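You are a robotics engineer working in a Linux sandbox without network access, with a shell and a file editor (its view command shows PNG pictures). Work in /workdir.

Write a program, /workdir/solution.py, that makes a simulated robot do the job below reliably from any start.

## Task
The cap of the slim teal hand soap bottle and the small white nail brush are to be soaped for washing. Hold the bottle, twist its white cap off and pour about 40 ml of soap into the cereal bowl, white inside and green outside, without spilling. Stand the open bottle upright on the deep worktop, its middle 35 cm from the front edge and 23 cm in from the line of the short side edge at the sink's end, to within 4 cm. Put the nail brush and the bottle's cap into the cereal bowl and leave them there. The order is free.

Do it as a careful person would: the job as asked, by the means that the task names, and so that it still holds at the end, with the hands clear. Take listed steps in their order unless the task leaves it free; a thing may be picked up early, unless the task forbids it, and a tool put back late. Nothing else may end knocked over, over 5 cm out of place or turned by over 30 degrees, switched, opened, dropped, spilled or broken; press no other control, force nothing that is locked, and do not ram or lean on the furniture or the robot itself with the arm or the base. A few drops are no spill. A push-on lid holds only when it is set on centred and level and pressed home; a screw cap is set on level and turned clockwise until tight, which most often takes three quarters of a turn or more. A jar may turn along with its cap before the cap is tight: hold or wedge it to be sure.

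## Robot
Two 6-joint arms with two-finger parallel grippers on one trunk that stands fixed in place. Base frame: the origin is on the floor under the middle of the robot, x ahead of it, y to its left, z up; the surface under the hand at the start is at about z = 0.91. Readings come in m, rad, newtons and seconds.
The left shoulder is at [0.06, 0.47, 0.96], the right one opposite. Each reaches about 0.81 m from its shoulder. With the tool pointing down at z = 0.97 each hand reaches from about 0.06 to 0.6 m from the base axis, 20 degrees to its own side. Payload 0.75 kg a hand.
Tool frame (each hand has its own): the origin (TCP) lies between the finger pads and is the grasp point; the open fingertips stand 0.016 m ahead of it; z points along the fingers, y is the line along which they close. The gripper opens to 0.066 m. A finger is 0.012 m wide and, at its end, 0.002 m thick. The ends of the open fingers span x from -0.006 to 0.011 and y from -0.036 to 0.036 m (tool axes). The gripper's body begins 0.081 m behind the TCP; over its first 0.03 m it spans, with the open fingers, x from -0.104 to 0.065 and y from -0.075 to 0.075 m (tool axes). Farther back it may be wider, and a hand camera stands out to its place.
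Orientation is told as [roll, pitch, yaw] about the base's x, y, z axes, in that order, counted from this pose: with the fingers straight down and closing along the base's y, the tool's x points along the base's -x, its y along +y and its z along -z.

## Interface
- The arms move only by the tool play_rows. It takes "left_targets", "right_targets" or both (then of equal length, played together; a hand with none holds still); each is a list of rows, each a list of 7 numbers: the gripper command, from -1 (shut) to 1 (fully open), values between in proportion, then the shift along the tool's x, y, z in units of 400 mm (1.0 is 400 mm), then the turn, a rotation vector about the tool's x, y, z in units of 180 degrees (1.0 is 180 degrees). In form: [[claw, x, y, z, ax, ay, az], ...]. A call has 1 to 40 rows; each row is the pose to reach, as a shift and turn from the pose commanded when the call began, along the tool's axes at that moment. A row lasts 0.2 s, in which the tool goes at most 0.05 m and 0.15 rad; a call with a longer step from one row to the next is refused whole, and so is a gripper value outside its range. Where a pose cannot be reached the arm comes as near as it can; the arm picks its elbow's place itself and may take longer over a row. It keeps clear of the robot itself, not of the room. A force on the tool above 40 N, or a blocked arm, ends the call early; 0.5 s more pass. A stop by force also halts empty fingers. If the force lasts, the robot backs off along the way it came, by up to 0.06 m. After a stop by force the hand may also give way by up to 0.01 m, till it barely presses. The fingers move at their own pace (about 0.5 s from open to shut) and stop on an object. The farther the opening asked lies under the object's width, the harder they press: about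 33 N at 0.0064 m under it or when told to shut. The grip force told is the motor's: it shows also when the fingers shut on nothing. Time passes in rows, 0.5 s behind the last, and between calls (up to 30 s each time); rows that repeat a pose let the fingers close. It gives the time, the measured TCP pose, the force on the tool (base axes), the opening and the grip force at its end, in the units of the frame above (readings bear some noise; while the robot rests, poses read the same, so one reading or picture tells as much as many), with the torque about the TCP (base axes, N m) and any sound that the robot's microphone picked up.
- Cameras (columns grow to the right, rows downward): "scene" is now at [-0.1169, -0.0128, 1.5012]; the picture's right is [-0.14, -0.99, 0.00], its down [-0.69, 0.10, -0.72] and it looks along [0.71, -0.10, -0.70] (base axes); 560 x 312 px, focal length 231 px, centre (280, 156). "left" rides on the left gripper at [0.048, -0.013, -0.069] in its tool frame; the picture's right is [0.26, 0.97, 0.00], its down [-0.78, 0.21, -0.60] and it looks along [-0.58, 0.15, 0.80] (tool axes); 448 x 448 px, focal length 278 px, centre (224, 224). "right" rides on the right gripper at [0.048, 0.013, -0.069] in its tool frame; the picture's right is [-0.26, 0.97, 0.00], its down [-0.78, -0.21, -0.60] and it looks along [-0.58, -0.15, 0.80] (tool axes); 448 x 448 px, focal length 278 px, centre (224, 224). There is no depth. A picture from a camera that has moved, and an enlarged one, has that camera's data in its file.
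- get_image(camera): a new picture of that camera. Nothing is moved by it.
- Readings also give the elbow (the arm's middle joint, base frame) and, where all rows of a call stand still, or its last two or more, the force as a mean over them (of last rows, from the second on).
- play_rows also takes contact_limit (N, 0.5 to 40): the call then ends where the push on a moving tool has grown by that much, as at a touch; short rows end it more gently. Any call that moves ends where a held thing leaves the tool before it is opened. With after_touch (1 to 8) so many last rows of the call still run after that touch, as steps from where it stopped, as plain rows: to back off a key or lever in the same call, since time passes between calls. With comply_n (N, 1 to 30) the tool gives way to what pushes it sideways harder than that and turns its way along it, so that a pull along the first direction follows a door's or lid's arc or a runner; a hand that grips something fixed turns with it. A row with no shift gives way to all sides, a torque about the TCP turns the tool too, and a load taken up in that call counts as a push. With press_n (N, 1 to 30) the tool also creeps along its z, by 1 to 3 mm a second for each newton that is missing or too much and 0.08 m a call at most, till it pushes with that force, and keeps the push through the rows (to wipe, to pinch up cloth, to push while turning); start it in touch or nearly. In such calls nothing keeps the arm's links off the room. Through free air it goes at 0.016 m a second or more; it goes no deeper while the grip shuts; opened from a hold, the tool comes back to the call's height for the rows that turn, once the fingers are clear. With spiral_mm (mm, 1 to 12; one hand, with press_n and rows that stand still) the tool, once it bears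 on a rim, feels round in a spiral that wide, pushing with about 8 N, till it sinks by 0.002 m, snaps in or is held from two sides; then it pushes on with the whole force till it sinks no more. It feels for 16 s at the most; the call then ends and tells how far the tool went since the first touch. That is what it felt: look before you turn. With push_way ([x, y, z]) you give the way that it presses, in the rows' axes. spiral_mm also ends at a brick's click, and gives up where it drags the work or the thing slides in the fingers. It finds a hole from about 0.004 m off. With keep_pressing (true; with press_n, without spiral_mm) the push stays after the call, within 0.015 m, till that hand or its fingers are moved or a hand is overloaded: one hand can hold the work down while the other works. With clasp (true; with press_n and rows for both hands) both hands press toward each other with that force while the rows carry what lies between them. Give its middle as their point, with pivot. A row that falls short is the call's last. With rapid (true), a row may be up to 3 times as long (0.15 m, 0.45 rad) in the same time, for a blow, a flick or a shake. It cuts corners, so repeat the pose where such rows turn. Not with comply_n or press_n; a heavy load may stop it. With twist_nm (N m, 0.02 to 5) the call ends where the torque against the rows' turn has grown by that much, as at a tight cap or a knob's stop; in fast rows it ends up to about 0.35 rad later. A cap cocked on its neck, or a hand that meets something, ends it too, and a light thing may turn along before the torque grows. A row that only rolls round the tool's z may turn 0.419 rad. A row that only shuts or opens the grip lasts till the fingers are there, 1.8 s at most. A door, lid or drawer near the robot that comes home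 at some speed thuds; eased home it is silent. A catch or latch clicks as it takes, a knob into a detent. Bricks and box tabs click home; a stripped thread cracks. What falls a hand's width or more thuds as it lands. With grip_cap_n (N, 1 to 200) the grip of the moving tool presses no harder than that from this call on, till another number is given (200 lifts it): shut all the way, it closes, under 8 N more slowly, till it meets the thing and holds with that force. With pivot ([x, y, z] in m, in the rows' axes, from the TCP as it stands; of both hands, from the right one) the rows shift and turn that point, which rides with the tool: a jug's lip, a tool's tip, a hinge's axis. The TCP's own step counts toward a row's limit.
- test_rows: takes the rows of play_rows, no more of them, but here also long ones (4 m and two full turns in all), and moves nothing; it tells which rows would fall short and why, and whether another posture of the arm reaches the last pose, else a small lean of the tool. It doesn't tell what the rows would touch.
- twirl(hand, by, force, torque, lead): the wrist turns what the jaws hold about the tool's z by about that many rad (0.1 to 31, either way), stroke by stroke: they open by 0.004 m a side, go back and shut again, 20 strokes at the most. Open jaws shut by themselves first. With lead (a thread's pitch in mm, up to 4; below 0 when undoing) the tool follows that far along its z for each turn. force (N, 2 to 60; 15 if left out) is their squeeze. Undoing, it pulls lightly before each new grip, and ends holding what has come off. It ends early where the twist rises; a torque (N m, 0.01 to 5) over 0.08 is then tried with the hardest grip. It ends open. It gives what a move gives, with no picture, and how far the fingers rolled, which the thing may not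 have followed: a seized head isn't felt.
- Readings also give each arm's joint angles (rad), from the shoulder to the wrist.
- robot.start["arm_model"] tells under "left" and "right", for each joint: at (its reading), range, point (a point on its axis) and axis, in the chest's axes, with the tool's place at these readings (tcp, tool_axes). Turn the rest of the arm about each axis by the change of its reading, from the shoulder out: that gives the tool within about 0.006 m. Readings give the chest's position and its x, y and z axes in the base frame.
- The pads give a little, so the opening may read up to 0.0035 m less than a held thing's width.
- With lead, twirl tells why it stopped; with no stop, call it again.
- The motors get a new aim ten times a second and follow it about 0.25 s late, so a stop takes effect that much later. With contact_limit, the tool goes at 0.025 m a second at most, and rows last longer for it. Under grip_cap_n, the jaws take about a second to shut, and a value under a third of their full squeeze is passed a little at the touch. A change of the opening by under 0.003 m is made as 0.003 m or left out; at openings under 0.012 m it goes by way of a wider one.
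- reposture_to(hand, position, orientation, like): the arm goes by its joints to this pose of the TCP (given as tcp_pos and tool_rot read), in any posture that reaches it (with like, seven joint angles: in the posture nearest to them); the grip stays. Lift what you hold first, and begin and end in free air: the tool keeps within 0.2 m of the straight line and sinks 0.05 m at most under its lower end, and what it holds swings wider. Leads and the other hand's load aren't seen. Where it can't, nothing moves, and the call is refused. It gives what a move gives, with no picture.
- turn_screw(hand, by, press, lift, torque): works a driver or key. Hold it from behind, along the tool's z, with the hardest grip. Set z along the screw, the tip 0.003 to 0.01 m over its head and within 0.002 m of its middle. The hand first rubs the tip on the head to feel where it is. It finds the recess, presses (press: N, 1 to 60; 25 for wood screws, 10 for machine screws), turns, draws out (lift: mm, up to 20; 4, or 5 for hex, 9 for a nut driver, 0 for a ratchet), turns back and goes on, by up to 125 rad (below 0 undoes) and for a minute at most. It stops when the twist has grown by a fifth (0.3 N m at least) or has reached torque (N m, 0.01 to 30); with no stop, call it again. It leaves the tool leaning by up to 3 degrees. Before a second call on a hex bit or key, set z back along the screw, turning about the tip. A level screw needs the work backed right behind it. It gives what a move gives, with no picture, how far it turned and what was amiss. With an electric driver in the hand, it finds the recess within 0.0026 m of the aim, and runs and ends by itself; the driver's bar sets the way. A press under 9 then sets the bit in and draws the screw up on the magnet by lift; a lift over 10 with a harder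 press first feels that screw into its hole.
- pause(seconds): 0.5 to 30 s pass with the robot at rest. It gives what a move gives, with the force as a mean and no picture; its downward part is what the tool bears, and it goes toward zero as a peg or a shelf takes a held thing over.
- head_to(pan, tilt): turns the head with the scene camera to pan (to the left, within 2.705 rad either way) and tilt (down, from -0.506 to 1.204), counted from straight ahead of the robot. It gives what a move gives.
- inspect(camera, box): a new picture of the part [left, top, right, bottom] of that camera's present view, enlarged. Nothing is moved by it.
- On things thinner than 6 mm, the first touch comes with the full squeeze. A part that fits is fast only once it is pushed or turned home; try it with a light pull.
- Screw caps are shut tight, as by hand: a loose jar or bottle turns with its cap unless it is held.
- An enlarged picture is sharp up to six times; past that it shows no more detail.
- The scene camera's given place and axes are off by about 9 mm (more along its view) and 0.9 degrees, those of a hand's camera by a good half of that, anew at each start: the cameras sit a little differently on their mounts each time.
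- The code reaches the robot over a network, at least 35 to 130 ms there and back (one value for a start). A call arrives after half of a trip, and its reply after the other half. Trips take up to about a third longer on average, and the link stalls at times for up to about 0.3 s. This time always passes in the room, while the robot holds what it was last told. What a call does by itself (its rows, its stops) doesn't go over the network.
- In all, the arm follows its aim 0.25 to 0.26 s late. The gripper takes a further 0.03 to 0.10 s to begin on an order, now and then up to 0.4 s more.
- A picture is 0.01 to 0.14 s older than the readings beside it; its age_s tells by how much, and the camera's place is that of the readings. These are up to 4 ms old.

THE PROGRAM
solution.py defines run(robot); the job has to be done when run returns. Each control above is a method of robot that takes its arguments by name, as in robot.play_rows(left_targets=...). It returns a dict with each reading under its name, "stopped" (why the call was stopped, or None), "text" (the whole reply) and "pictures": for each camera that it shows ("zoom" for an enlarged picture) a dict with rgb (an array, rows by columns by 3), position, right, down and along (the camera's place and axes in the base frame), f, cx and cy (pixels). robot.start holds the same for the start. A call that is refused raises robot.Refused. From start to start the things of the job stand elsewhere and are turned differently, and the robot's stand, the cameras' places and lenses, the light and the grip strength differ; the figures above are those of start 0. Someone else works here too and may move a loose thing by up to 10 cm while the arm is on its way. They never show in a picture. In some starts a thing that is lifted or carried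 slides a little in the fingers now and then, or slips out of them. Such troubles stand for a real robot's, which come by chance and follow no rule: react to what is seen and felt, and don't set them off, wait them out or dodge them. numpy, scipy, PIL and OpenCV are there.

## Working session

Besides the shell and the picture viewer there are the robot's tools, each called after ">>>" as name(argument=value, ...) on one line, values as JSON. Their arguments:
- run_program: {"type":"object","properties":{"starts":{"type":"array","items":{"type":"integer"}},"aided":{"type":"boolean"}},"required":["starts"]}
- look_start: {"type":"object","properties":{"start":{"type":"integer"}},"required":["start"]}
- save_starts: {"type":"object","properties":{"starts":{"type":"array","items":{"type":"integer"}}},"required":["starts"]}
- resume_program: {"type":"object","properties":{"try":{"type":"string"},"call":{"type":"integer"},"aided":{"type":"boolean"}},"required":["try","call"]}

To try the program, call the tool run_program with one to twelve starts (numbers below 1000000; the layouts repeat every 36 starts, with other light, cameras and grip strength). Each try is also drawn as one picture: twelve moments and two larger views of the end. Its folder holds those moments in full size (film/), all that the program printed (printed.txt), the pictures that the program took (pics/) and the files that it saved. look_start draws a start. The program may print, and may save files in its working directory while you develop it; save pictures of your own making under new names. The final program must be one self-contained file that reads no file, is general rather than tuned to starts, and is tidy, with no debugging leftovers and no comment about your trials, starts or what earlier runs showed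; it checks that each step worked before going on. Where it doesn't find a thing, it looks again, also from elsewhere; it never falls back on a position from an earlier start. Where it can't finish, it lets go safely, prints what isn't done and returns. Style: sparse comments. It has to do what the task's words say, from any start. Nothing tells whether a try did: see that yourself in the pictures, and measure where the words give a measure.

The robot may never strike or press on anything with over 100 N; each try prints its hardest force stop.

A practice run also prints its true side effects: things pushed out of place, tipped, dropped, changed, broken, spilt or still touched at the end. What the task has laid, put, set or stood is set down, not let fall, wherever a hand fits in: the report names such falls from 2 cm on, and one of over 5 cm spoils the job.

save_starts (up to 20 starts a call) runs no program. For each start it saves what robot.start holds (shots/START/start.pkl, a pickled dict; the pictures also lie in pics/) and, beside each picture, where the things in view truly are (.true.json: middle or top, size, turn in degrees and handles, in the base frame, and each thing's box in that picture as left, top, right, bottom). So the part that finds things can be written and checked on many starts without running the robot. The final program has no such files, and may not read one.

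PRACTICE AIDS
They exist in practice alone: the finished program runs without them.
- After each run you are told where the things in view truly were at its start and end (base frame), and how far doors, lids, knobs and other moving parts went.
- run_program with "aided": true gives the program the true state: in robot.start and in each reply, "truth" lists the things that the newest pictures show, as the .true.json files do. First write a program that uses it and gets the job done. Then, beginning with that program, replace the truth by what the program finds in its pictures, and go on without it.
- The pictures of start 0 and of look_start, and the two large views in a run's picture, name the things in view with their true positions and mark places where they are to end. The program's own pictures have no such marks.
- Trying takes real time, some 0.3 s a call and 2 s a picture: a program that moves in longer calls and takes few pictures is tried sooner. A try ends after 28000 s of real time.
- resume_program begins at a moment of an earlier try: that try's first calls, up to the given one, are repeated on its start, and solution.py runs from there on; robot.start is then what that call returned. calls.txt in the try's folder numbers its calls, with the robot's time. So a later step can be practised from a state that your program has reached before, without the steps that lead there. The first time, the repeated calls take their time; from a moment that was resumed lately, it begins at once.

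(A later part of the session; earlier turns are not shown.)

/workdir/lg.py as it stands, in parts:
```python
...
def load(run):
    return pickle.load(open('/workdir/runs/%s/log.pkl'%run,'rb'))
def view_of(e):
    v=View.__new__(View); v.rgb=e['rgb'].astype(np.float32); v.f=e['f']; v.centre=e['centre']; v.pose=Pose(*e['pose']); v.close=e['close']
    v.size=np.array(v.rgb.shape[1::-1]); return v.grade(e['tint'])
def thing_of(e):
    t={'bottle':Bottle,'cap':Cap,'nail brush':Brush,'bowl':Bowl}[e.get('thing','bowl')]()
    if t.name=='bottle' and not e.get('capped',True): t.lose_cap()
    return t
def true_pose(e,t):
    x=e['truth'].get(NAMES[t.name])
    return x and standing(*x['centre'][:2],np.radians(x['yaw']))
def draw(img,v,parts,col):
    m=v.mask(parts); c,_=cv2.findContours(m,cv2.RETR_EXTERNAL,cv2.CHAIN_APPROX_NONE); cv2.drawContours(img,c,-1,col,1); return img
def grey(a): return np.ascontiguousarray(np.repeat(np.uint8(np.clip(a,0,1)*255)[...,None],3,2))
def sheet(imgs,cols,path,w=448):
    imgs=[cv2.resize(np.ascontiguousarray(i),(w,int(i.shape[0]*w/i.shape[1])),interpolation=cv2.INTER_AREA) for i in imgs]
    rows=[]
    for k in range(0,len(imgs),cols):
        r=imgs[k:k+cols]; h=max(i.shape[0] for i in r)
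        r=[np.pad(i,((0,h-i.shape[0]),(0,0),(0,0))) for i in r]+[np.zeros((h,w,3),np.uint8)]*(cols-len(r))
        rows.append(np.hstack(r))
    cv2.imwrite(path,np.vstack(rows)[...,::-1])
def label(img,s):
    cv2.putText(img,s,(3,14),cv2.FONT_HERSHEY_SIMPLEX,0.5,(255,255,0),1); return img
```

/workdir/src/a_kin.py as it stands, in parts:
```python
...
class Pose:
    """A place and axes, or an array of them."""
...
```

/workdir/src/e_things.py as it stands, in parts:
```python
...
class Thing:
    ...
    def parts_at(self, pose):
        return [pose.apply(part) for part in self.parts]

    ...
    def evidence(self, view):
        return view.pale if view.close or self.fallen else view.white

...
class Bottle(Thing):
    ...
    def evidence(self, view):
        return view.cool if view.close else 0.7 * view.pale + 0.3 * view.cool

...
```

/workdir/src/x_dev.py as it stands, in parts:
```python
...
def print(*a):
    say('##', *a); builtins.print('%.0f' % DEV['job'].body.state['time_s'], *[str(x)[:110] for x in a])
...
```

>>> run_program(starts=[27,30,31,32,33,35,15,22,17,43,57,47], aided=true)

```text
start 27: the program ran to its end; ended at 332 s after 241 calls; force stops 0; side effects: none; picture: runs/028_start27/film.png
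truly, at the start (base frame, m): hand soap bottle middle [0.519, 0.055, 0.991], turned 172.0 degrees; cereal bowl middle [0.382, -0.083, 0.944], turned 87.0 degrees; deep worktop top [0.64, 0.42, 0.91], turned -90.0 degrees; nail brush middle [0.452, 0.201, 0.929], turned -179.0 degrees; lid middle [0.519, 0.055, 1.068], turned 171.0 degrees; scrubbing brush middle [0.37, 0.443, 0.952], turned -90.0 degrees; cucumber end middle [0.575, 0.235, 0.933], turned -90.0 degrees; carrot top middle [0.6, 0.19, 0.933], turned -90.0 degrees
truly, at the end (base frame, m): hand soap bottle middle [0.603, 0.003, 0.991], turned 126.0 degrees; cereal bowl middle [0.382, -0.083, 0.944], turned 87.0 degrees; deep worktop top [0.64, 0.42, 0.91], turned -90.0 degrees; nail brush middle [0.393, -0.067, 0.94], turned 142.0 degrees; lid middle [0.369, -0.087, 0.925], turned 26.0 degrees; scrubbing brush middle [0.37, 0.443, 0.952], turned -90.0 degrees; mug middle [0.37, 0.582, 0.957], turned -90.0 degrees; mug middle [0.37, 0.732, 0.957], turned -90.0 degrees; potato middle [0.585, 0.335, 0.939], turned -70.0 degrees; side plate middle [0.613, 0.59, 0.92], turned -90.0 degrees; spoon middle [0.605, 0.447, 0.919], turned -10.0 degrees; cucumber end middle [0.575, 0.235, 0.933], turned -90.0 degrees; potato middle [0.66, 0.315, 0.939], turned -20.0 degrees
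truly, parts that move: cutlery drawer slides from 0 (shut) to 420 (open) mm: 0 at the start, 0 to 0 on the way, 0 at the end; kettle lid turns from 0 (shut) to 82 (open) degrees: -0 at the start, -0 to -0 on the way, -0 at the end
END 324 s, poured 40.2 off goal 4

start 30: the program ran to its end; ended at 356 s after 262 calls; force stops 0; side effects: none; picture: runs/028_start30/film.png
truly, at the start (base frame, m): hand soap bottle middle [0.606, 0.005, 0.991], turned -107.0 degrees; cereal bowl middle [0.603, -0.213, 0.944], turned -9.0 degrees; deep worktop top [0.69, 0.37, 0.91], turned -90.0 degrees; nail brush middle [0.419, 0.077, 0.929], turned 96.0 degrees; lid middle [0.606, 0.005, 1.068], turned -107.0 degrees; mug middle [0.42, 0.532, 0.957], turned -90.0 degrees; scrubbing brush middle [0.42, 0.393, 0.952], turned -90.0 degrees; mug middle [0.42, 0.682, 0.957], turned -90.0 degrees
truly, at the end (base frame, m): hand soap bottle middle [0.404, -0.235, 0.991], turned 165.0 degrees; cereal bowl middle [0.603, -0.213, 0.944], turned -9.0 degrees; deep worktop top [0.69, 0.37, 0.91], turned -90.0 degrees; nail brush middle [0.419, 0.077, 0.929], turned 96.0 degrees; lid middle [0.377, 0.21, 0.917], turned 168.0 degrees; mug middle [0.42, 0.532, 0.957], turned -90.0 degrees; scrubbing brush middle [0.42, 0.393, 0.952], turned -90.0 degrees; mug middle [0.42, 0.682, 0.957], turned -90.0 degrees; potato middle [0.635, 0.285, 0.939], turned -70.0 degrees; side plate middle [0.663, 0.54, 0.92], turned -90.0 degrees
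truly, parts that move: cutlery drawer slides from 0 (shut) to 420 (open) mm: 0 at the start, 0 to 0 on the way, 0 at the end; kettle lid turns from 0 (shut) to 82 (open) degrees: -0 at the start, -0 to -0 on the way, -0 at the end
186 Trouble in pouring the soap: the bowl isn't where it was
209 Trouble in pouring the soap: the bowl isn't where it was
231 Trouble in pouring the soap: the bowl isn't where it was
254 Trouble in pouring the soap: the bowl isn't where it was
276 Trouble in pouring the soap: the bowl isn't where it was
298 Trouble in pouring the soap: the bowl isn't where it was
349 Not done: pouring the soap
349 Not done: standing the bottle in its place
349 Not done: putting the cap in the bowl
349 Not done: putting the nail brush in the bowl
END 349 s, poured 0.0 off goal 308

start 31: the program ran to its end; ended at 389 s after 286 calls; force stops 0; side effects: none; picture: runs/028_start31/film.png
truly, at the start (base frame, m): hand soap bottle middle [0.549, -0.102, 0.991], turned -118.0 degrees; cereal bowl middle [0.365, -0.181, 0.944], turned 53.0 degrees; deep worktop top [0.64, 0.32, 0.91], turned -90.0 degrees; nail brush middle [0.397, 0.172, 0.929], turned 126.0 degrees; lid middle [0.549, -0.102, 1.068], turned -118.0 degrees; mug middle [0.37, 0.482, 0.957], turned -90.0 degrees; scrubbing brush middle [0.37, 0.343, 0.952], turned -90.0 degrees; mug middle [0.37, 0.632, 0.957], turned -90.0 degrees; side plate middle [0.613, 0.49, 0.92], turned -90.0 degrees; tumbler middle [0.37, 0.8, 0.956], turned -90.0 degrees; potato middle [0.585, 0.235, 0.939], turned -70.0 degrees; spoon middle [0.605, 0.347, 0.919], turned -10.0 degrees
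truly, at the end (base frame, m): hand soap bottle middle [0.606, -0.097, 0.991], turned 161.0 degrees; cereal bowl middle [0.365, -0.181, 0.944], turned 53.0 degrees; deep worktop top [0.64, 0.32, 0.91], turned -90.0 degrees; nail brush middle [0.361, -0.177, 0.948], turned -24.0 degrees; lid middle [0.38, -0.196, 0.925], turned 133.0 degrees; mug middle [0.37, 0.482, 0.957], turned -90.0 degrees; scrubbing brush middle [0.37, 0.343, 0.952], turned -90.0 degrees; mug middle [0.37, 0.632, 0.957], turned -90.0 degrees; side plate middle [0.613, 0.49, 0.92], turned -90.0 degrees; tumbler middle [0.37, 0.8, 0.956], turned -90.0 degrees; potato middle [0.585, 0.235, 0.939], turned -70.0 degrees; spoon middle [0.605, 0.347, 0.919], turned -10.0 degrees; wide utensil drawer middle [0.465, 0.568, 0.756], slid to 0.0 (shut 0.0, open 0.42)
truly, parts that move: wide utensil drawer slides from 0 (shut) to 420 (open) mm: 0 at the start, 0 to 0 on the way, 0 at the end; soap pump slides from 0 (shut) to 13 (open) mm: -0 at the start, -0 to -0 on the way, -0 at the end; kettle lid turns from 0 (shut) to 82 (open) degrees: -0 at the start, -0 to -0 on the way, -0 at the end; cutlery drawer slides from 0 (shut) to 420 (open) mm: 0 at the start, 0 to 0 on the way, 0 at the end; towel drawer slides from 0 (shut) to 420 (open) mm: 0 at the start, 0 to 0 on the way, 0 at the end
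END 381 s, poured 45.7 off goal 7

start 32: the program ran to its end; ended at 352 s after 293 calls; force stops 0; side effects: none; picture: runs/028_start32/film.png
truly, at the start (base frame, m): hand soap bottle middle [0.539, -0.157, 0.991], turned -153.0 degrees; cereal bowl middle [0.38, -0.191, 0.944], turned -24.0 degrees; deep worktop top [0.64, 0.32, 0.91], turned -90.0 degrees; nail brush middle [0.454, -0.021, 0.929], turned 103.0 degrees; lid middle [0.539, -0.157, 1.068], turned -153.0 degrees; mug middle [0.37, 0.482, 0.957], turned -90.0 degrees; scrubbing brush middle [0.37, 0.343, 0.952], turned -90.0 degrees; mug middle [0.37, 0.632, 0.957], turned -90.0 degrees; side plate middle [0.613, 0.49, 0.92], turned -90.0 degrees; tumbler middle [0.37, 0.8, 0.956], turned -90.0 degrees; potato middle [0.585, 0.235, 0.939], turned -70.0 degrees; spoon middle [0.605, 0.347, 0.919], turned -10.0 degrees; wide utensil drawer middle [0.465, 0.568, 0.756], slid to 0.0 (shut 0.0, open 0.42)
truly, at the end (base frame, m): hand soap bottle middle [0.606, -0.101, 0.991], turned -103.0 degrees; cereal bowl middle [0.38, -0.191, 0.944], turned -25.0 degrees; deep worktop top [0.64, 0.32, 0.91], turned -90.0 degrees; nail brush middle [0.38, -0.192, 0.949], turned -25.0 degrees; lid middle [0.349, -0.187, 0.931], turned 119.0 degrees; mug middle [0.37, 0.482, 0.957], turned -90.0 degrees; scrubbing brush middle [0.37, 0.343, 0.952], turned -90.0 degrees; mug middle [0.37, 0.632, 0.957], turned -90.0 degrees; side plate middle [0.613, 0.49, 0.92], turned -90.0 degrees; tumbler middle [0.37, 0.8, 0.956], turned -90.0 degrees; potato middle [0.585, 0.235, 0.939], turned -70.0 degrees; spoon middle [0.605, 0.347, 0.919], turned -10.0 degrees; wide utensil drawer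 middle [0.465, 0.568, 0.756], slid to 0.0 (shut 0.0, open 0.42)
truly, parts that move: wide utensil drawer slides from 0 (shut) to 420 (open) mm: 0 at the start, 0 to 0 on the way, 0 at the end; soap pump slides from 0 (shut) to 13 (open) mm: -0 at the start, -0 to -0 on the way, -0 at the end; kettle lid turns from 0 (shut) to 82 (open) degrees: -0 at the start, -0 to -0 on the way, -0 at the end; cutlery drawer slides from 0 (shut) to 420 (open) mm: 0 at the start, 0 to 0 on the way, 0 at the end
END 346 s, poured 40.3 off goal 6

start 33: the program ran to its end; ended at 323 s after 258 calls; force stops 0; side effects: none; picture: runs/028_start33/film.png
truly, at the start (base frame, m): hand soap bottle middle [0.559, -0.102, 0.991], turned 15.0 degrees; cereal bowl middle [0.353, -0.188, 0.944], turned -111.0 degrees; deep worktop top [0.64, 0.32, 0.91], turned -90.0 degrees; nail brush middle [0.39, 0.08, 0.929], turned 4.0 degrees; lid middle [0.559, -0.102, 1.068], turned 15.0 degrees; mug middle [0.37, 0.482, 0.957], turned -90.0 degrees; scrubbing brush middle [0.37, 0.343, 0.952], turned -90.0 degrees; mug middle [0.37, 0.632, 0.957], turned -90.0 degrees; side plate middle [0.613, 0.49, 0.92], turned -90.0 degrees; tumbler middle [0.37, 0.8, 0.956], turned -90.0 degrees; potato middle [0.585, 0.235, 0.939], turned -70.0 degrees; spoon middle [0.605, 0.347, 0.919], turned -10.0 degrees; wide utensil drawer middle [0.465, 0.568, 0.756], slid to 0.0 (shut 0.0, open 0.42)
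truly, at the end (base frame, m): hand soap bottle middle [0.605, -0.098, 0.991], turned -10.0 degrees; cereal bowl middle [0.353, -0.188, 0.944], turned -111.0 degrees; deep worktop top [0.64, 0.32, 0.91], turned -90.0 degrees; nail brush middle [0.353, -0.188, 0.94], turned -17.0 degrees; lid middle [0.334, -0.212, 0.931], turned 3.0 degrees; mug middle [0.37, 0.482, 0.957], turned -90.0 degrees; scrubbing brush middle [0.37, 0.343, 0.952], turned -90.0 degrees; mug middle [0.37, 0.632, 0.957], turned -90.0 degrees; side plate middle [0.613, 0.49, 0.92], turned -90.0 degrees; tumbler middle [0.37, 0.8, 0.956], turned -90.0 degrees; potato middle [0.585, 0.235, 0.939], turned -70.0 degrees; spoon middle [0.605, 0.347, 0.919], turned -10.0 degrees; wide utensil drawer middle [0.465, 0.568, 0.756], slid to 0.0 (shut 0.0, open 0.42)
truly, parts that move: wide utensil drawer slides from 0 (shut) to 420 (open) mm: 0 at the start, 0 to 0 on the way, 0 at the end; soap pump slides from 0 (shut) to 13 (open) mm: -0 at the start, -0 to -0 on the way, -0 at the end; kettle lid turns from 0 (shut) to 82 (open) degrees: -0 at the start, -0 to -0 on the way, -0 at the end; cutlery drawer slides from 0 (shut) to 420 (open) mm: 0 at the start, 0 to 0 on the way, 0 at the end
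END 316 s, poured 42.4 off goal 5

start 35: the program ran to its end; ended at 343 s after 274 calls; force stops 0; side effects: none; picture: runs/028_start35/film.png
truly, at the start (base frame, m): hand soap bottle middle [0.549, 0.168, 0.991], turned -6.0 degrees; cereal bowl middle [0.45, 0.005, 0.944], turned 31.0 degrees; deep worktop top [0.64, 0.52, 0.91], turned -90.0 degrees; nail brush middle [0.367, 0.278, 0.929], turned -56.0 degrees; lid middle [0.549, 0.168, 1.068], turned -6.0 degrees; cucumber end middle [0.575, 0.335, 0.933], turned -90.0 degrees; carrot top middle [0.6, 0.29, 0.933], turned -90.0 degrees; scrubbing brush middle [0.37, 0.543, 0.952], turned -90.0 degrees; potato middle [0.585, 0.435, 0.939], turned -70.0 degrees; squeezed lime half middle [0.65, 0.325, 0.932], turned -90.0 degrees
truly, at the end (base frame, m): hand soap bottle middle [0.618, 0.093, 0.991], turned -59.0 degrees; cereal bowl middle [0.45, 0.005, 0.944], turned 31.0 degrees; deep worktop top [0.64, 0.52, 0.91], turned -90.0 degrees; nail brush middle [0.448, -0.01, 0.937], turned -10.0 degrees; lid middle [0.466, 0.019, 0.925], turned -107.0 degrees; scrubbing brush middle [0.37, 0.543, 0.952], turned -90.0 degrees; mug middle [0.37, 0.682, 0.957], turned -90.0 degrees; potato middle [0.585, 0.435, 0.939], turned -70.0 degrees; cucumber end middle [0.575, 0.335, 0.933], turned -90.0 degrees; carrot top middle [0.6, 0.29, 0.933], turned -90.0 degrees; spoon middle [0.605, 0.547, 0.919], turned -10.0 degrees; plastic board middle [0.63, 0.36, 0.915], turned -90.0 degrees; potato middle [0.66, 0.415, 0.939], turned -20.0 degrees; squeezed lime half middle [0.65, 0.325, 0.932], turned -90.0 degrees; mug middle [0.37, 0.832, 0.957], turned -90.0 degrees; side plate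 middle [0.613, 0.69, 0.92], turned -90.0 degrees
truly, parts that move: cutlery drawer slides from 0 (shut) to 420 (open) mm: 0 at the start, 0 to 0 on the way, 0 at the end; kettle lid turns from 0 (shut) to 82 (open) degrees: -0 at the start, -0 to -0 on the way, -0 at the end
272 Trouble in putting the nail brush in the bowl: the nail brush has been moved
END 336 s, poured 39.8 off goal 19

start 15: the program ran to its end; ended at 385 s after 328 calls; force stops 0; side effects: none; picture: runs/028_start15/film.png
truly, at the start (base frame, m): hand soap bottle middle [0.53, -0.08, 0.991], turned 0.0 degrees; cereal bowl middle [0.457, -0.245, 0.944], turned 143.0 degrees; deep worktop top [0.64, 0.32, 0.91], turned -90.0 degrees; nail brush middle [0.394, -0.028, 0.929], turned 54.0 degrees; lid middle [0.53, -0.08, 1.068], turned 0.0 degrees; mug middle [0.37, 0.482, 0.957], turned -90.0 degrees; scrubbing brush middle [0.37, 0.343, 0.952], turned -90.0 degrees; mug middle [0.37, 0.632, 0.957], turned -90.0 degrees; side plate middle [0.613, 0.49, 0.92], turned -90.0 degrees; tumbler middle [0.37, 0.8, 0.956], turned -90.0 degrees; potato middle [0.585, 0.235, 0.939], turned -70.0 degrees; spoon middle [0.605, 0.347, 0.919], turned -10.0 degrees; wide utensil drawer middle [0.465, 0.568, 0.756], slid to 0.0 (shut 0.0, open 0.42)
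truly, at the end (base frame, m): hand soap bottle middle [0.596, -0.094, 0.991], turned -15.0 degrees; cereal bowl middle [0.457, -0.245, 0.944], turned 143.0 degrees; deep worktop top [0.64, 0.32, 0.91], turned -90.0 degrees; nail brush middle [0.45, -0.232, 0.952], turned 67.0 degrees; lid middle [0.463, -0.244, 0.925], turned -34.0 degrees; mug middle [0.37, 0.482, 0.957], turned -90.0 degrees; scrubbing brush middle [0.37, 0.343, 0.952], turned -90.0 degrees; mug middle [0.37, 0.632, 0.957], turned -90.0 degrees; side plate middle [0.613, 0.49, 0.92], turned -90.0 degrees; tumbler middle [0.37, 0.8, 0.956], turned -90.0 degrees; potato middle [0.585, 0.235, 0.939], turned -70.0 degrees; spoon middle [0.605, 0.347, 0.919], turned -10.0 degrees; wide utensil drawer middle [0.465, 0.568, 0.756], slid to 0.0 (shut 0.0, open 0.42)
truly, parts that move: wide utensil drawer slides from 0 (shut) to 420 (open) mm: 0 at the start, 0 to 0 on the way, 0 at the end; soap pump slides from 0 (shut) to 13 (open) mm: -0 at the start, -0 to -0 on the way, -0 at the end; kettle lid turns from 0 (shut) to 82 (open) degrees: -0 at the start, -0 to -0 on the way, -0 at the end; cutlery drawer slides from 0 (shut) to 420 (open) mm: 0 at the start, 0 to 0 on the way, 0 at the end
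92 Trouble in unscrewing the cap: the bottle has slid in the fingers
97 Trouble in unscrewing the cap: the nail brush has been moved
143 Trouble in unscrewing the cap: the bottle has slid in the fingers
END 378 s, poured 41.9 off goal 7

start 22: the program ran to its end; ended at 323 s after 261 calls; force stops 0; side effects: none; picture: runs/028_start22/film.png
truly, at the start (base frame, m): hand soap bottle middle [0.517, -0.078, 0.991], turned -94.0 degrees; cereal bowl middle [0.363, -0.198, 0.944], turned 19.0 degrees; deep worktop top [0.64, 0.32, 0.91], turned -90.0 degrees; nail brush middle [0.414, 0.055, 0.929], turned 58.0 degrees; lid middle [0.517, -0.078, 1.068], turned -94.0 degrees; mug middle [0.37, 0.482, 0.957], turned -90.0 degrees; scrubbing brush middle [0.37, 0.343, 0.952], turned -90.0 degrees; mug middle [0.37, 0.632, 0.957], turned -90.0 degrees; side plate middle [0.613, 0.49, 0.92], turned -90.0 degrees; tumbler middle [0.37, 0.8, 0.956], turned -90.0 degrees; potato middle [0.585, 0.235, 0.939], turned -70.0 degrees; spoon middle [0.605, 0.347, 0.919], turned -10.0 degrees; wide utensil drawer middle [0.465, 0.568, 0.756], slid to 0.0 (shut 0.0, open 0.42)
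truly, at the end (base frame, m): hand soap bottle middle [0.601, -0.099, 0.991], turned 165.0 degrees; cereal bowl middle [0.363, -0.198, 0.944], turned 19.0 degrees; deep worktop top [0.64, 0.32, 0.91], turned -90.0 degrees; nail brush middle [0.368, -0.195, 0.947], turned -26.0 degrees; mug middle [0.37, 0.482, 0.957], turned -90.0 degrees; scrubbing brush middle [0.37, 0.343, 0.952], turned -90.0 degrees; mug middle [0.37, 0.632, 0.957], turned -90.0 degrees; side plate middle [0.613, 0.49, 0.92], turned -90.0 degrees; tumbler middle [0.37, 0.8, 0.956], turned -90.0 degrees; potato middle [0.585, 0.235, 0.939], turned -70.0 degrees; spoon middle [0.605, 0.347, 0.919], turned -10.0 degrees; wide utensil drawer middle [0.465, 0.568, 0.756], slid to 0.0 (shut 0.0, open 0.42)
truly, parts that move: wide utensil drawer slides from 0 (shut) to 420 (open) mm: 0 at the start, 0 to 0 on the way, 0 at the end; soap pump slides from 0 (shut) to 13 (open) mm: -0 at the start, -0 to -0 on the way, -0 at the end; kettle lid turns from 0 (shut) to 82 (open) degrees: -0 at the start, -0 to -0 on the way, -0 at the end; cutlery drawer slides from 0 (shut) to 420 (open) mm: 0 at the start, 0 to 0 on the way, 0 at the end
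END 315 s, poured 42.7 off goal 1

start 17: the program ran to its end; ended at 449 s after 373 calls; force stops 0; side effects: none; picture: runs/028_start17/film.png
truly, at the start (base frame, m): hand soap bottle middle [0.559, -0.084, 0.991], turned 173.0 degrees; cereal bowl middle [0.384, -0.129, 0.944], turned 18.0 degrees; deep worktop top [0.64, 0.32, 0.91], turned -90.0 degrees; nail brush middle [0.398, 0.104, 0.929], turned 4.0 degrees; lid middle [0.559, -0.084, 1.068], turned 173.0 degrees; mug middle [0.37, 0.482, 0.957], turned -90.0 degrees; scrubbing brush middle [0.37, 0.343, 0.952], turned -90.0 degrees; mug middle [0.37, 0.632, 0.957], turned -90.0 degrees; side plate middle [0.613, 0.49, 0.92], turned -90.0 degrees; tumbler middle [0.37, 0.8, 0.956], turned -90.0 degrees; potato middle [0.585, 0.235, 0.939], turned -70.0 degrees; spoon middle [0.605, 0.347, 0.919], turned -10.0 degrees
truly, at the end (base frame, m): hand soap bottle middle [0.61, -0.101, 0.991], turned -105.0 degrees; cereal bowl middle [0.405, -0.05, 0.944], turned 23.0 degrees; deep worktop top [0.64, 0.32, 0.91], turned -90.0 degrees; nail brush middle [0.419, -0.046, 0.952], turned -82.0 degrees; mug middle [0.37, 0.482, 0.957], turned -90.0 degrees; scrubbing brush middle [0.37, 0.343, 0.952], turned -90.0 degrees; mug middle [0.37, 0.632, 0.957], turned -90.0 degrees; side plate middle [0.613, 0.49, 0.92], turned -90.0 degrees; tumbler middle [0.37, 0.8, 0.956], turned -90.0 degrees; potato middle [0.585, 0.235, 0.939], turned -70.0 degrees; spoon middle [0.605, 0.347, 0.919], turned -10.0 degrees; wide utensil drawer middle [0.465, 0.568, 0.756], slid to 0.0 (shut 0.0, open 0.42)
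truly, parts that move: wide utensil drawer slides from 0 (shut) to 420 (open) mm: 0 at the start, 0 to 0 on the way, 0 at the end; soap pump slides from 0 (shut) to 13 (open) mm: -0 at the start, -0 to -0 on the way, -0 at the end; kettle lid turns from 0 (shut) to 82 (open) degrees: -0 at the start, -0 to -0 on the way, -0 at the end; cutlery drawer slides from 0 (shut) to 420 (open) mm: 0 at the start, 0 to 0 on the way, 0 at the end; kettle switch turns from 0 (shut) to 14 (open) degrees: 0 at the start, 0 to 0 on the way, 0 at the end; towel drawer slides from 0 (shut) to 420 (open) mm: 0 at the start, 0 to 0 on the way, 0 at the end
71 Trouble in unscrewing the cap: the bowl has been moved
90 Trouble in unscrewing the cap: the bottle isn't where it was
170 Trouble in unscrewing the cap: the bottle has slid in the fingers
170 Trouble in unscrewing the cap: there is no room to unscrew the cap
END 442 s, poured 39.1 off goal 10

start 43: the program ran to its end; ended at 392 s after 303 calls; force stops 0; side effects: none; picture: runs/028_start43/film.png
truly, at the start (base frame, m): hand soap bottle middle [0.603, -0.003, 0.991], turned 128.0 degrees; cereal bowl middle [0.407, -0.131, 0.944], turned 61.0 degrees; deep worktop top [0.69, 0.37, 0.91], turned -90.0 degrees; nail brush middle [0.401, 0.132, 0.929], turned -46.0 degrees; lid middle [0.603, -0.003, 1.068], turned 128.0 degrees; mug middle [0.42, 0.532, 0.957], turned -90.0 degrees; scrubbing brush middle [0.42, 0.393, 0.952], turned -90.0 degrees; mug middle [0.42, 0.682, 0.957], turned -90.0 degrees
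truly, at the end (base frame, m): hand soap bottle middle [0.654, -0.062, 0.991], turned -120.0 degrees; cereal bowl middle [0.407, -0.131, 0.944], turned 61.0 degrees; deep worktop top [0.69, 0.37, 0.91], turned -90.0 degrees; nail brush middle [0.399, -0.13, 0.95], turned 163.0 degrees; mug middle [0.42, 0.532, 0.957], turned -90.0 degrees; scrubbing brush middle [0.42, 0.393, 0.952], turned -90.0 degrees; mug middle [0.42, 0.682, 0.957], turned -90.0 degrees; potato middle [0.635, 0.285, 0.939], turned -70.0 degrees; side plate middle [0.663, 0.54, 0.92], turned -90.0 degrees
truly, parts that move: cutlery drawer slides from 0 (shut) to 420 (open) mm: 0 at the start, 0 to 0 on the way, 0 at the end; kettle lid turns from 0 (shut) to 82 (open) degrees: -0 at the start, -0 to -0 on the way, -0 at the end
END 384 s, poured 45.8 off goal 13

start 57: the program ran to its end; ended at 442 s after 324 calls; force stops 0; side effects: none; picture: runs/028_start57/film.png
truly, at the start (base frame, m): hand soap bottle middle [0.539, 0.174, 0.991], turned -163.0 degrees; cereal bowl middle [0.383, 0.091, 0.944], turned 71.0 degrees; deep worktop top [0.64, 0.62, 0.91], turned -90.0 degrees; nail brush middle [0.495, 0.249, 0.929], turned -145.0 degrees; lid middle [0.539, 0.174, 1.068], turned -163.0 degrees; cucumber end middle [0.575, 0.435, 0.933], turned -90.0 degrees; carrot top middle [0.6, 0.39, 0.933], turned -90.0 degrees
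truly, at the end (base frame, m): hand soap bottle middle [0.596, 0.2, 0.991], turned 134.0 degrees; cereal bowl middle [0.383, 0.091, 0.944], turned 71.0 degrees; deep worktop top [0.64, 0.62, 0.91], turned -90.0 degrees; nail brush middle [0.383, 0.09, 0.941], turned -22.0 degrees; scrubbing brush middle [0.37, 0.643, 0.952], turned -90.0 degrees; cucumber end middle [0.575, 0.435, 0.933], turned -90.0 degrees; potato middle [0.585, 0.535, 0.939], turned -70.0 degrees; carrot top middle [0.6, 0.39, 0.933], turned -90.0 degrees; mug middle [0.37, 0.782, 0.957], turned -90.0 degrees; plastic board middle [0.63, 0.46, 0.915], turned -90.0 degrees; squeezed lime half middle [0.65, 0.425, 0.932], turned -90.0 degrees; potato middle [0.66, 0.515, 0.939], turned -20.0 degrees; spoon middle [0.605, 0.647, 0.919], turned -10.0 degrees
truly, parts that move: cutlery drawer slides from 0 (shut) to 420 (open) mm: 0 at the start, 0 to 0 on the way, 0 at the end; kettle lid turns from 0 (shut) to 82 (open) degrees: -0 at the start, -0 to -0 on the way, -0 at the end
204 Trouble in pouring the soap: the bottle has slid in the fingers
END 435 s, poured 41.1 off goal 4

start 47: the program ran to its end; ended at 536 s after 398 calls; force stops 1, the hardest at 40 N; side effects: none; picture: runs/028_start47/film.png
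truly, at the start (base frame, m): hand soap bottle middle [0.564, -0.069, 0.991], turned 106.0 degrees; cereal bowl middle [0.634, -0.213, 0.944], turned 75.0 degrees; deep worktop top [0.69, 0.37, 0.91], turned -90.0 degrees; nail brush middle [0.489, 0.227, 0.929], turned -140.0 degrees; lid middle [0.564, -0.069, 1.068], turned 106.0 degrees; mug middle [0.42, 0.532, 0.957], turned -90.0 degrees; scrubbing brush middle [0.42, 0.393, 0.952], turned -90.0 degrees; mug middle [0.42, 0.682, 0.957], turned -90.0 degrees; side plate middle [0.663, 0.54, 0.92], turned -90.0 degrees; potato middle [0.635, 0.285, 0.939], turned -70.0 degrees
truly, at the end (base frame, m): hand soap bottle middle [0.652, -0.04, 0.991], turned -162.0 degrees; cereal bowl middle [0.634, -0.213, 0.944], turned 75.0 degrees; deep worktop top [0.69, 0.37, 0.91], turned -90.0 degrees; nail brush middle [0.648, -0.212, 0.952], turned 1.0 degrees; mug middle [0.42, 0.532, 0.957], turned -90.0 degrees; scrubbing brush middle [0.42, 0.393, 0.952], turned -90.0 degrees; mug middle [0.42, 0.682, 0.957], turned -90.0 degrees; potato middle [0.635, 0.285, 0.939], turned -70.0 degrees; side plate middle [0.663, 0.54, 0.92], turned -90.0 degrees
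truly, parts that move: kettle lid turns from 0 (shut) to 82 (open) degrees: -0 at the start, -0 to -0 on the way, -0 at the end; cutlery drawer slides from 0 (shut) to 420 (open) mm: 0 at the start, 0 to 0 on the way, 0 at the end
107 Trouble in unscrewing the cap: the left arm stopped short (stopped in row 8 (left hand): the force on the tool
440 Trouble in putting the nail brush in the bowl: the nail brush has been moved
END 529 s, poured 38.7 off goal 10
```

```bash
cd /workdir; export OMP_NUM_THREADS=1; grep -B9 "isn't where" runs/028_start30/dev.txt | cut -c1-150 | head -24; echo; grep -B14 -A8 "!!" runs/028_start47/dev.txt | cut -c1-250 | head -50; echo; grep -B8 "isn't where" runs/028_start17/dev.txt | cut -c1-150
cat > t46.py <<'E'
from lg import *
ims=[]
run=sys.argv[1]; a,b=int(sys.argv[2]),int(sys.argv[3])
for e in load(run):
    if a<=e['n']<=b and 'fit' in e and e['kind']!='held':
        v=view_of(e); t=thing_of(e); T=true_pose(e,t); im=e['rgb'].copy()
        draw(im,v,t.parts_at(Pose(*e['fit'])),(255,0,0))
        if T: draw(im,v,t.parts_at(T),(0,255,0))
        ims+=[label(im,'%d %s'%(e['n'],e['kind'])),grey(t.evidence(v)*.8*v.clear+.2*v.clear)]
sheet(ims[:8],2,'v/a.png',w=560)
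E
```

```text
[132 165.2]    spot bowl head OK score 0.83 share 0.49 shift [ 5. -6.] err [ 28. -18.] yaw 0
[133 165.2]    spot nail brush head OK score 0.40 share 0.74 shift [4. 0.] err [18. -6.] yaw 1
[133 165.2] > pour
[136 175.2]    held bottle off (tool axes) [-1.  2. -5.] tilt true/own 2 0 w 0.0287
[136 175.2]    spot bowl head OK score 0.83 share 0.41 shift [-5.  6.] err [ 23. -12.] yaw 0
[140 183.2]    held bottle off (tool axes) [-1.  8. -1.] tilt true/own 2 0 w 0.0287
[140 183.2]    respot bowl head OK score 0.68 share 0.45 shift [-1. -0.] err [ 23. -12.] yaw 0
[141 183.2]    seat [-12.   0.  -7.] deg -2 sure 0.40
[143 186.1]    held bottle off (tool axes) [-6.  6. -2.] tilt true/own 43 45 w 0.0287
[143 186.1] ## Trouble in pouring the soap: the bowl isn't where it was
--
[148 189.9]    spot bowl head OK score 0.67 share 0.45 shift [-3.  5.] err [ 23. -12.] yaw 0
[149 189.9]    spot nail brush head OK score 0.80 share 0.70 shift [-3. -0.] err [15. -7.] yaw -4
[149 189.9] > pour
[153 197.7]    held bottle off (tool axes) [-1.  2. -6.] tilt true/own 2 1 w 0.0287
[153 197.7]    spot bowl head OK score 0.83 share 0.40 shift [0. 0.] err [ 23. -12.] yaw 0
[157 206.0]    held bottle off (tool axes) [-1.  8. -1.] tilt true/own 2 0 w 0.0287
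[157 206.0]    respot bowl head OK score 0.68 share 0.46 shift [-0. -0.] err [ 23. -12.] yaw 0
[158 206.0]    seat [-12.  -0.  -7.] deg -2 sure 0.40
[160 208.9]    held bottle off (tool axes) [-6.  5. -3.] tilt true/own 43 45 w 0.0287
[160 208.9] ## Trouble in pouring the soap: the bowl isn't where it was
--
[163 212.5]    spot bowl head OK score 0.67 share 0.45 shift [-0. -0.] err [ 23. -12.] yaw 0
[164 212.5]    spot nail brush head OK score 0.78 share 0.73 shift [-0.  0.] err [14. -7.] yaw -2

[ 64  72.9]    spot nail brush hand no score 0.39 share 0.72 shift [-0.  2.] err [ 109. -133.] yaw 60
[ 64  72.9]    spot nail brush hand no score 0.39 share 0.77 shift [  8. -14.] err [ 118. -146.] yaw -56
[ 64  72.9]    spot nail brush hand no score 0.40 share 0.65 shift [4. 4.] err [206.  17.] yaw 36
[ 67  78.7]    spot nail brush hand OK score 0.77 share 0.87 shift [-28.  61.] err [7. 4.] yaw 7
[ 70  78.7]    spot nail brush head no score 0.51 share 0.35 shift [ -2. -10.] err [ 5. -6.] yaw -10
[ 70  78.7] > uncap
[ 71  78.7] > pick bottle left 
[ 73  83.1]    spot bottle hand OK score 0.61 share 0.90 shift [6. 7.] err [5. 7.] yaw -2
[ 75  84.4]    grip left 0.066 0.066 lag [-1.  0.  5.]
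[ 86  90.8]    respot nail brush head no score 0.35 share 0.46 shift [-5. -5.] err [ 2. -1.] yaw 4
[ 86  90.8]    spot nail brush head no score 0.44 share 0.51 shift [ 90. -20.] err [ 97. -16.] yaw 61
[ 99 100.7]    grip left 0.0 0.0288 lag [-1. -1. -5.]
[100 102.2] > put_down bottle 0.95
[102 105.2]    held bottle off (tool axes) [-6. -5.  3.] tilt true/own 7 7 w 0.0288
[103 107.3] !! play_rows stopped in row 8 (left hand): the force on the tool passed its limit at 40 N (the readings are from after the stop); the commanded pose is now the measured one None ["left joints allow a turn about the tool's z of: [2.967, -3
[103 107.3] ## Trouble in unscrewing the cap: the left arm stopped short (stopped in row 8 (left hand): the force on the tool passed its limit at 40 N (the readings are from after the stop); the commanded pose is now the measured one)
[106 108.2] > uncap
[106 108.2] > put_down bottle 0.95
[110 117.6]    down 16.0 lag [ 0.3  1.3 10.9]
[111 118.6]    down 8.0 lag [ 0.4  1.3 11.3]
[112 119.5]    down 0.0 lag [ 0.1  1.6 10.4]
[113 120.5]    down -8.0 lag [0.8 1.  9.4]
[114 121.5]    down -16.0 lag [ 0.9  0.8 13.4]

[ 74  86.1]    respot bottle head no score 0.00 share 0.14 shift [-6. -1.] err [-13.   2.] yaw 1
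[ 74  86.1]    spot bottle head no score 0.10 share 0.16 shift [19.  9.] err [12. 11.] yaw 81
[ 76  86.1]    strayed bottle None
[ 77  86.1]    respot bottle hand OK score 0.39 share 0.77 shift [0. 0.] err [-7.  3.] yaw -0
[ 80  90.0]    respot bottle head no score 0.09 share 0.24 shift [-6. -0.] err [-13.   2.] yaw 2
[ 80  90.0]    spot bottle head no score 0.21 share 0.23 shift [-112.   23.] err [-119.   25.] yaw -64
[ 82  90.0]    strayed bottle None
[ 83  90.0]    respot bottle hand no score 0.24 share 0.67 shift [ 3. -0.] err [-4.  2.] yaw 1
[ 83  90.0] ## Trouble in unscrewing the cap: the bottle isn't where it was
```

```bash
cd /workdir; export OMP_NUM_THREADS=1; head -30 runs/028_start30/dev.txt | cut -c1-200; python3 t46.py 028_start30 0 46; grep -A1 "^.*play_rows" runs/028_start47/calls.txt | sed -n 1,2p | cut -c1-200; sed -n 100,106p runs/028_start47/calls.txt | cut -c1-200; grep "!!" runs/028_start47/dev.txt | cut -c200-900
```

```text
[  2   1.6] > prepare
[  8   5.9]    spot bowl head no score 0.82 share 0.41 shift [-3.  5.] err [ 23. -12.] yaw 0
[ 10   5.9]    spot bottle head OK score 0.84 share 0.76 shift [-3.  3.] err [20. -6.] yaw 16
[ 12   5.9]    spot nail brush head OK score 0.79 share 0.71 shift [ 1. -3.] err [14. -7.] yaw -2
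[ 12   5.9]    errors corner [ 11. -18.] bowl  bottle err [20. -6.] yaw 16 nail brush err [14. -7.] yaw -2 head [0. 0. 0.]
[ 23  22.9]    zero left [-0.  -0.  -0.  -0.2 -0.1 -0.5] mount [  0.1  -2.1 -17.7]
[ 37  43.8]    zero right [ 1.  -0.1 -0.1 -3.  -2.1  5.5] mount [  4.5  -5.9 -11.3]
[ 40  50.4]    errors corner [ 11. -18.] bowl  bottle err [20. -6.] yaw 16 nail brush err [14. -7.] yaw -2 head [0. 0. 0.]
[ 42  50.4]    spot bowl head no score 0.82 share 0.42 shift [-3.  5.] err [ 23. -12.] yaw 0
[ 44  50.4]    spot bowl head no score 0.82 share 0.40 shift [-3.  5.] err [ 23. -12.] yaw 0
[ 46  55.2]    spot bowl hand OK score 0.73 share 0.99 shift [ 74. -65.] err [2. 0.] yaw 0
[ 47  55.2]    spot bowl head OK score 0.83 share 0.41 shift [ 21. -12.] err [ 23. -12.] yaw 0
[ 48  55.2]    spot bottle head no score 0.44 share 0.37 shift [-10. -11.] err [  9. -17.] yaw -73
[ 49  55.2]    spot nail brush head OK score 0.73 share 0.68 shift [0. 0.] err [15. -7.] yaw -3
[ 49  55.2] > uncap
[ 50  55.2]    spot bottle head no score 0.44 share 0.37 shift [-11. -11.] err [  9. -17.] yaw -78
[ 52  59.9]    spot bottle head OK score 0.86 share 0.78 shift [ 1. -0.] err [20. -6.] yaw 19
[ 52  59.9] > pick bottle left 
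[ 54  63.7]    spot bottle hand OK score 0.51 share 1.00 shift [-20.   7.] err [1. 1.] yaw -0
[ 56  64.9]    grip left 0.066 0.0659 lag [-1.  1.  4.]
[ 58  66.9]    respot bottle head OK score 0.58 share 0.78 shift [14. -7.] err [15. -6.] yaw 2
[ 61  68.9]    respot bottle head OK score 0.58 share 0.78 shift [14. -7.] err [15. -6.] yaw 2
[ 64  71.2]    respot bottle head OK score 0.56 share 0.73 shift [15. -8.] err [16. -7.] yaw -8
[ 68  75.6]    grip left 0.0 0.0236 lag [ 1. -1.  1.]
[ 69  77.4] > put_down bottle 0.90
[ 71  80.9]    held bottle off (tool axes) [ 2. -0.  0.] tilt true/own 4 3 w 0.0234
[ 71  80.9]    respot bowl head OK score 0.80 share 0.42 shift [ 0. -0.] err [ 23. -12.] yaw 0
[ 74  84.1]    respot nail brush head OK score 0.64 share 0.76 shift [1. 1.] err [16. -6.] yaw 6
[ 75  84.1]    seat [-6. -0. 14.] deg -1 sure 0.50
[ 76  86.5]    down 16.0 lag [-1.8 -0.1  2.9]
18 11.5 s play_rows
19 11.6 s get_image
100 102.2 s play_rows
101 105.2 s play_rows
102 105.2 s inspect
103 107.3 s play_rows
104 108.2 s reposture_to
105 108.2 s inspect
106 108.3 s inspect
ints allow a turn about the tool's z of: [2.967, -3.142]", 'stops so far: 1, the hardest at 40 N', 'stopped in row 8 (left hand): the force on the tool passed its limit at 40 N (the readings are from after the stop); the commanded pose is now the measured one']
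```

View /workdir/v/a.png

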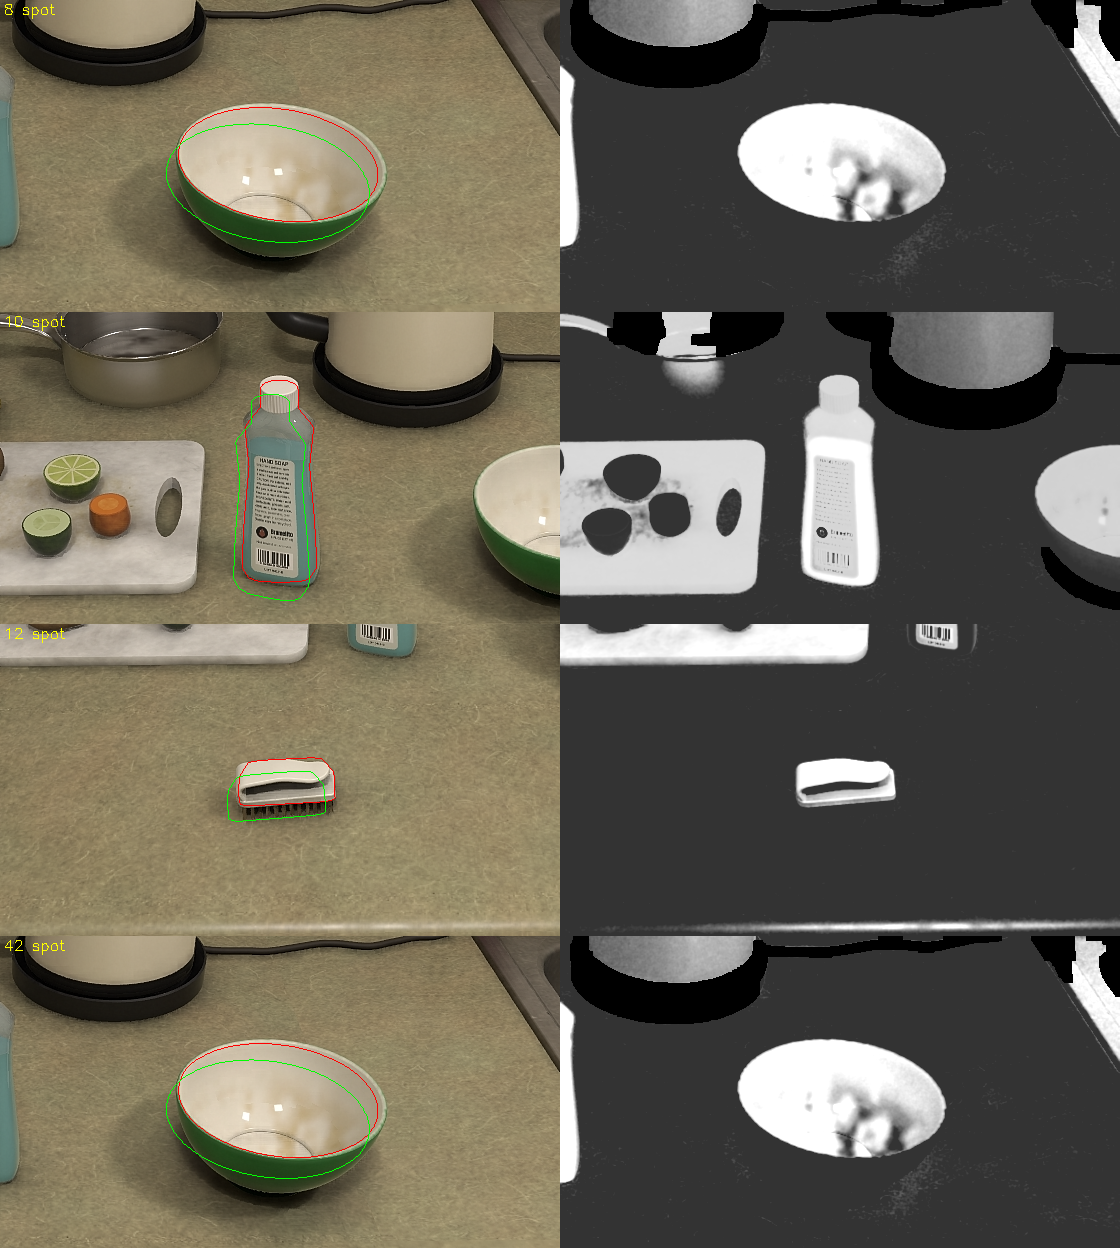

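```bash
cd /workdir; cat > solution.py <<'E'
import cv2
def run(robot):
    s=robot.start
    print({k:s[k] for k in s if k.startswith('left')})
    for c in ('scene','left'):
        cv2.imwrite(c+'.png',robot.get_image(camera=c)['pictures'][c]['rgb'][...,::-1])
    r=robot.pause(seconds=1); print(r['left_contact_force'],r['left_moment'])
E
ls runs/028_start47/film
```

```text
00_0s.png
01_17s.png
02_42s.png
03_76s.png
04_101s.png
05_131s.png
06_168s.png
07_212s.png
08_265s.png
09_371s.png
10_463s.png
11_536s.png
```

>>> resume_program(try="028_start47", call=103, aided=true)

```text
start 47: the program ran to its end; ended at 109 s after 3 calls; force stops 1, the hardest at 40 N; side effects: hand soap is still touched; picture: runs/029_start47/film.png
truly, at the start (base frame, m): hand soap bottle middle [0.564, -0.069, 0.991], turned 106.0 degrees; cereal bowl middle [0.634, -0.213, 0.944], turned 75.0 degrees; deep worktop top [0.69, 0.37, 0.91], turned -90.0 degrees; nail brush middle [0.489, 0.227, 0.929], turned -140.0 degrees; lid middle [0.564, -0.069, 1.068], turned 106.0 degrees; mug middle [0.42, 0.532, 0.957], turned -90.0 degrees; scrubbing brush middle [0.42, 0.393, 0.952], turned -90.0 degrees; mug middle [0.42, 0.682, 0.957], turned -90.0 degrees; side plate middle [0.663, 0.54, 0.92], turned -90.0 degrees; potato middle [0.635, 0.285, 0.939], turned -70.0 degrees
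truly, at the end (base frame, m): hand soap bottle middle [0.586, -0.058, 1.051], turned 129.0 degrees; cereal bowl middle [0.634, -0.213, 0.944], turned 75.0 degrees; deep worktop top [0.69, 0.37, 0.91], turned -90.0 degrees; nail brush middle [0.489, 0.227, 0.929], turned -140.0 degrees; lid middle [0.598, -0.066, 1.127], turned 129.0 degrees; cutlery drawer middle [0.519, 0.003, 0.758], slid to 0.0 (shut 0.0, open 0.42); plastic board middle [0.68, 0.21, 0.915], turned -90.0 degrees; kettle middle [0.9, -0.087, 1.024], turned 90.0 degrees; kettle lid middle [0.899, -0.115, 1.125], turned to -0.0 degrees (shut 0.0, open 82.0); kettle base middle [0.9, -0.118, 0.921], turned 90.0 degrees; potato middle [0.635, 0.285, 0.939], turned -70.0 degrees; potato middle [0.71, 0.265, 0.939], turned -20.0 degrees; saucepan middle [0.925, 0.21, 0.949], turned 90.0 degrees
truly, parts that move: kettle lid turns from 0 (shut) to 82 (open) degrees: -0 at the start, -0 to -0 on the way, -0 at the end; cutlery drawer slides from 0 (shut) to 420 (open) mm: 0 at the start, 0 to 0 on the way, 0 at the end
{'left_tcp_pos': [0.5867, -0.0505, 1.0479], 'left_tool_rot': [-0.079, -1.107, -0.759], 'left_contact_force': [11.9, -10.4, 3.9], 'left_moment': [0.15, 0.19, -0.1], 'left_width': 0.0288, 'left_grip_force': 33.0, 'left_joint angles': [0.759, 0.84, 0.0, 0.661, 0.154, 0.539, -0.133], 'left_elbow': [0.2508, 0.289, 1.1161], "left joints allow a turn about the tool's z of": [2.967, -3.142]}
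[2.7, -2.4, 0.1] [0.06, 0.19, -0.04]
```

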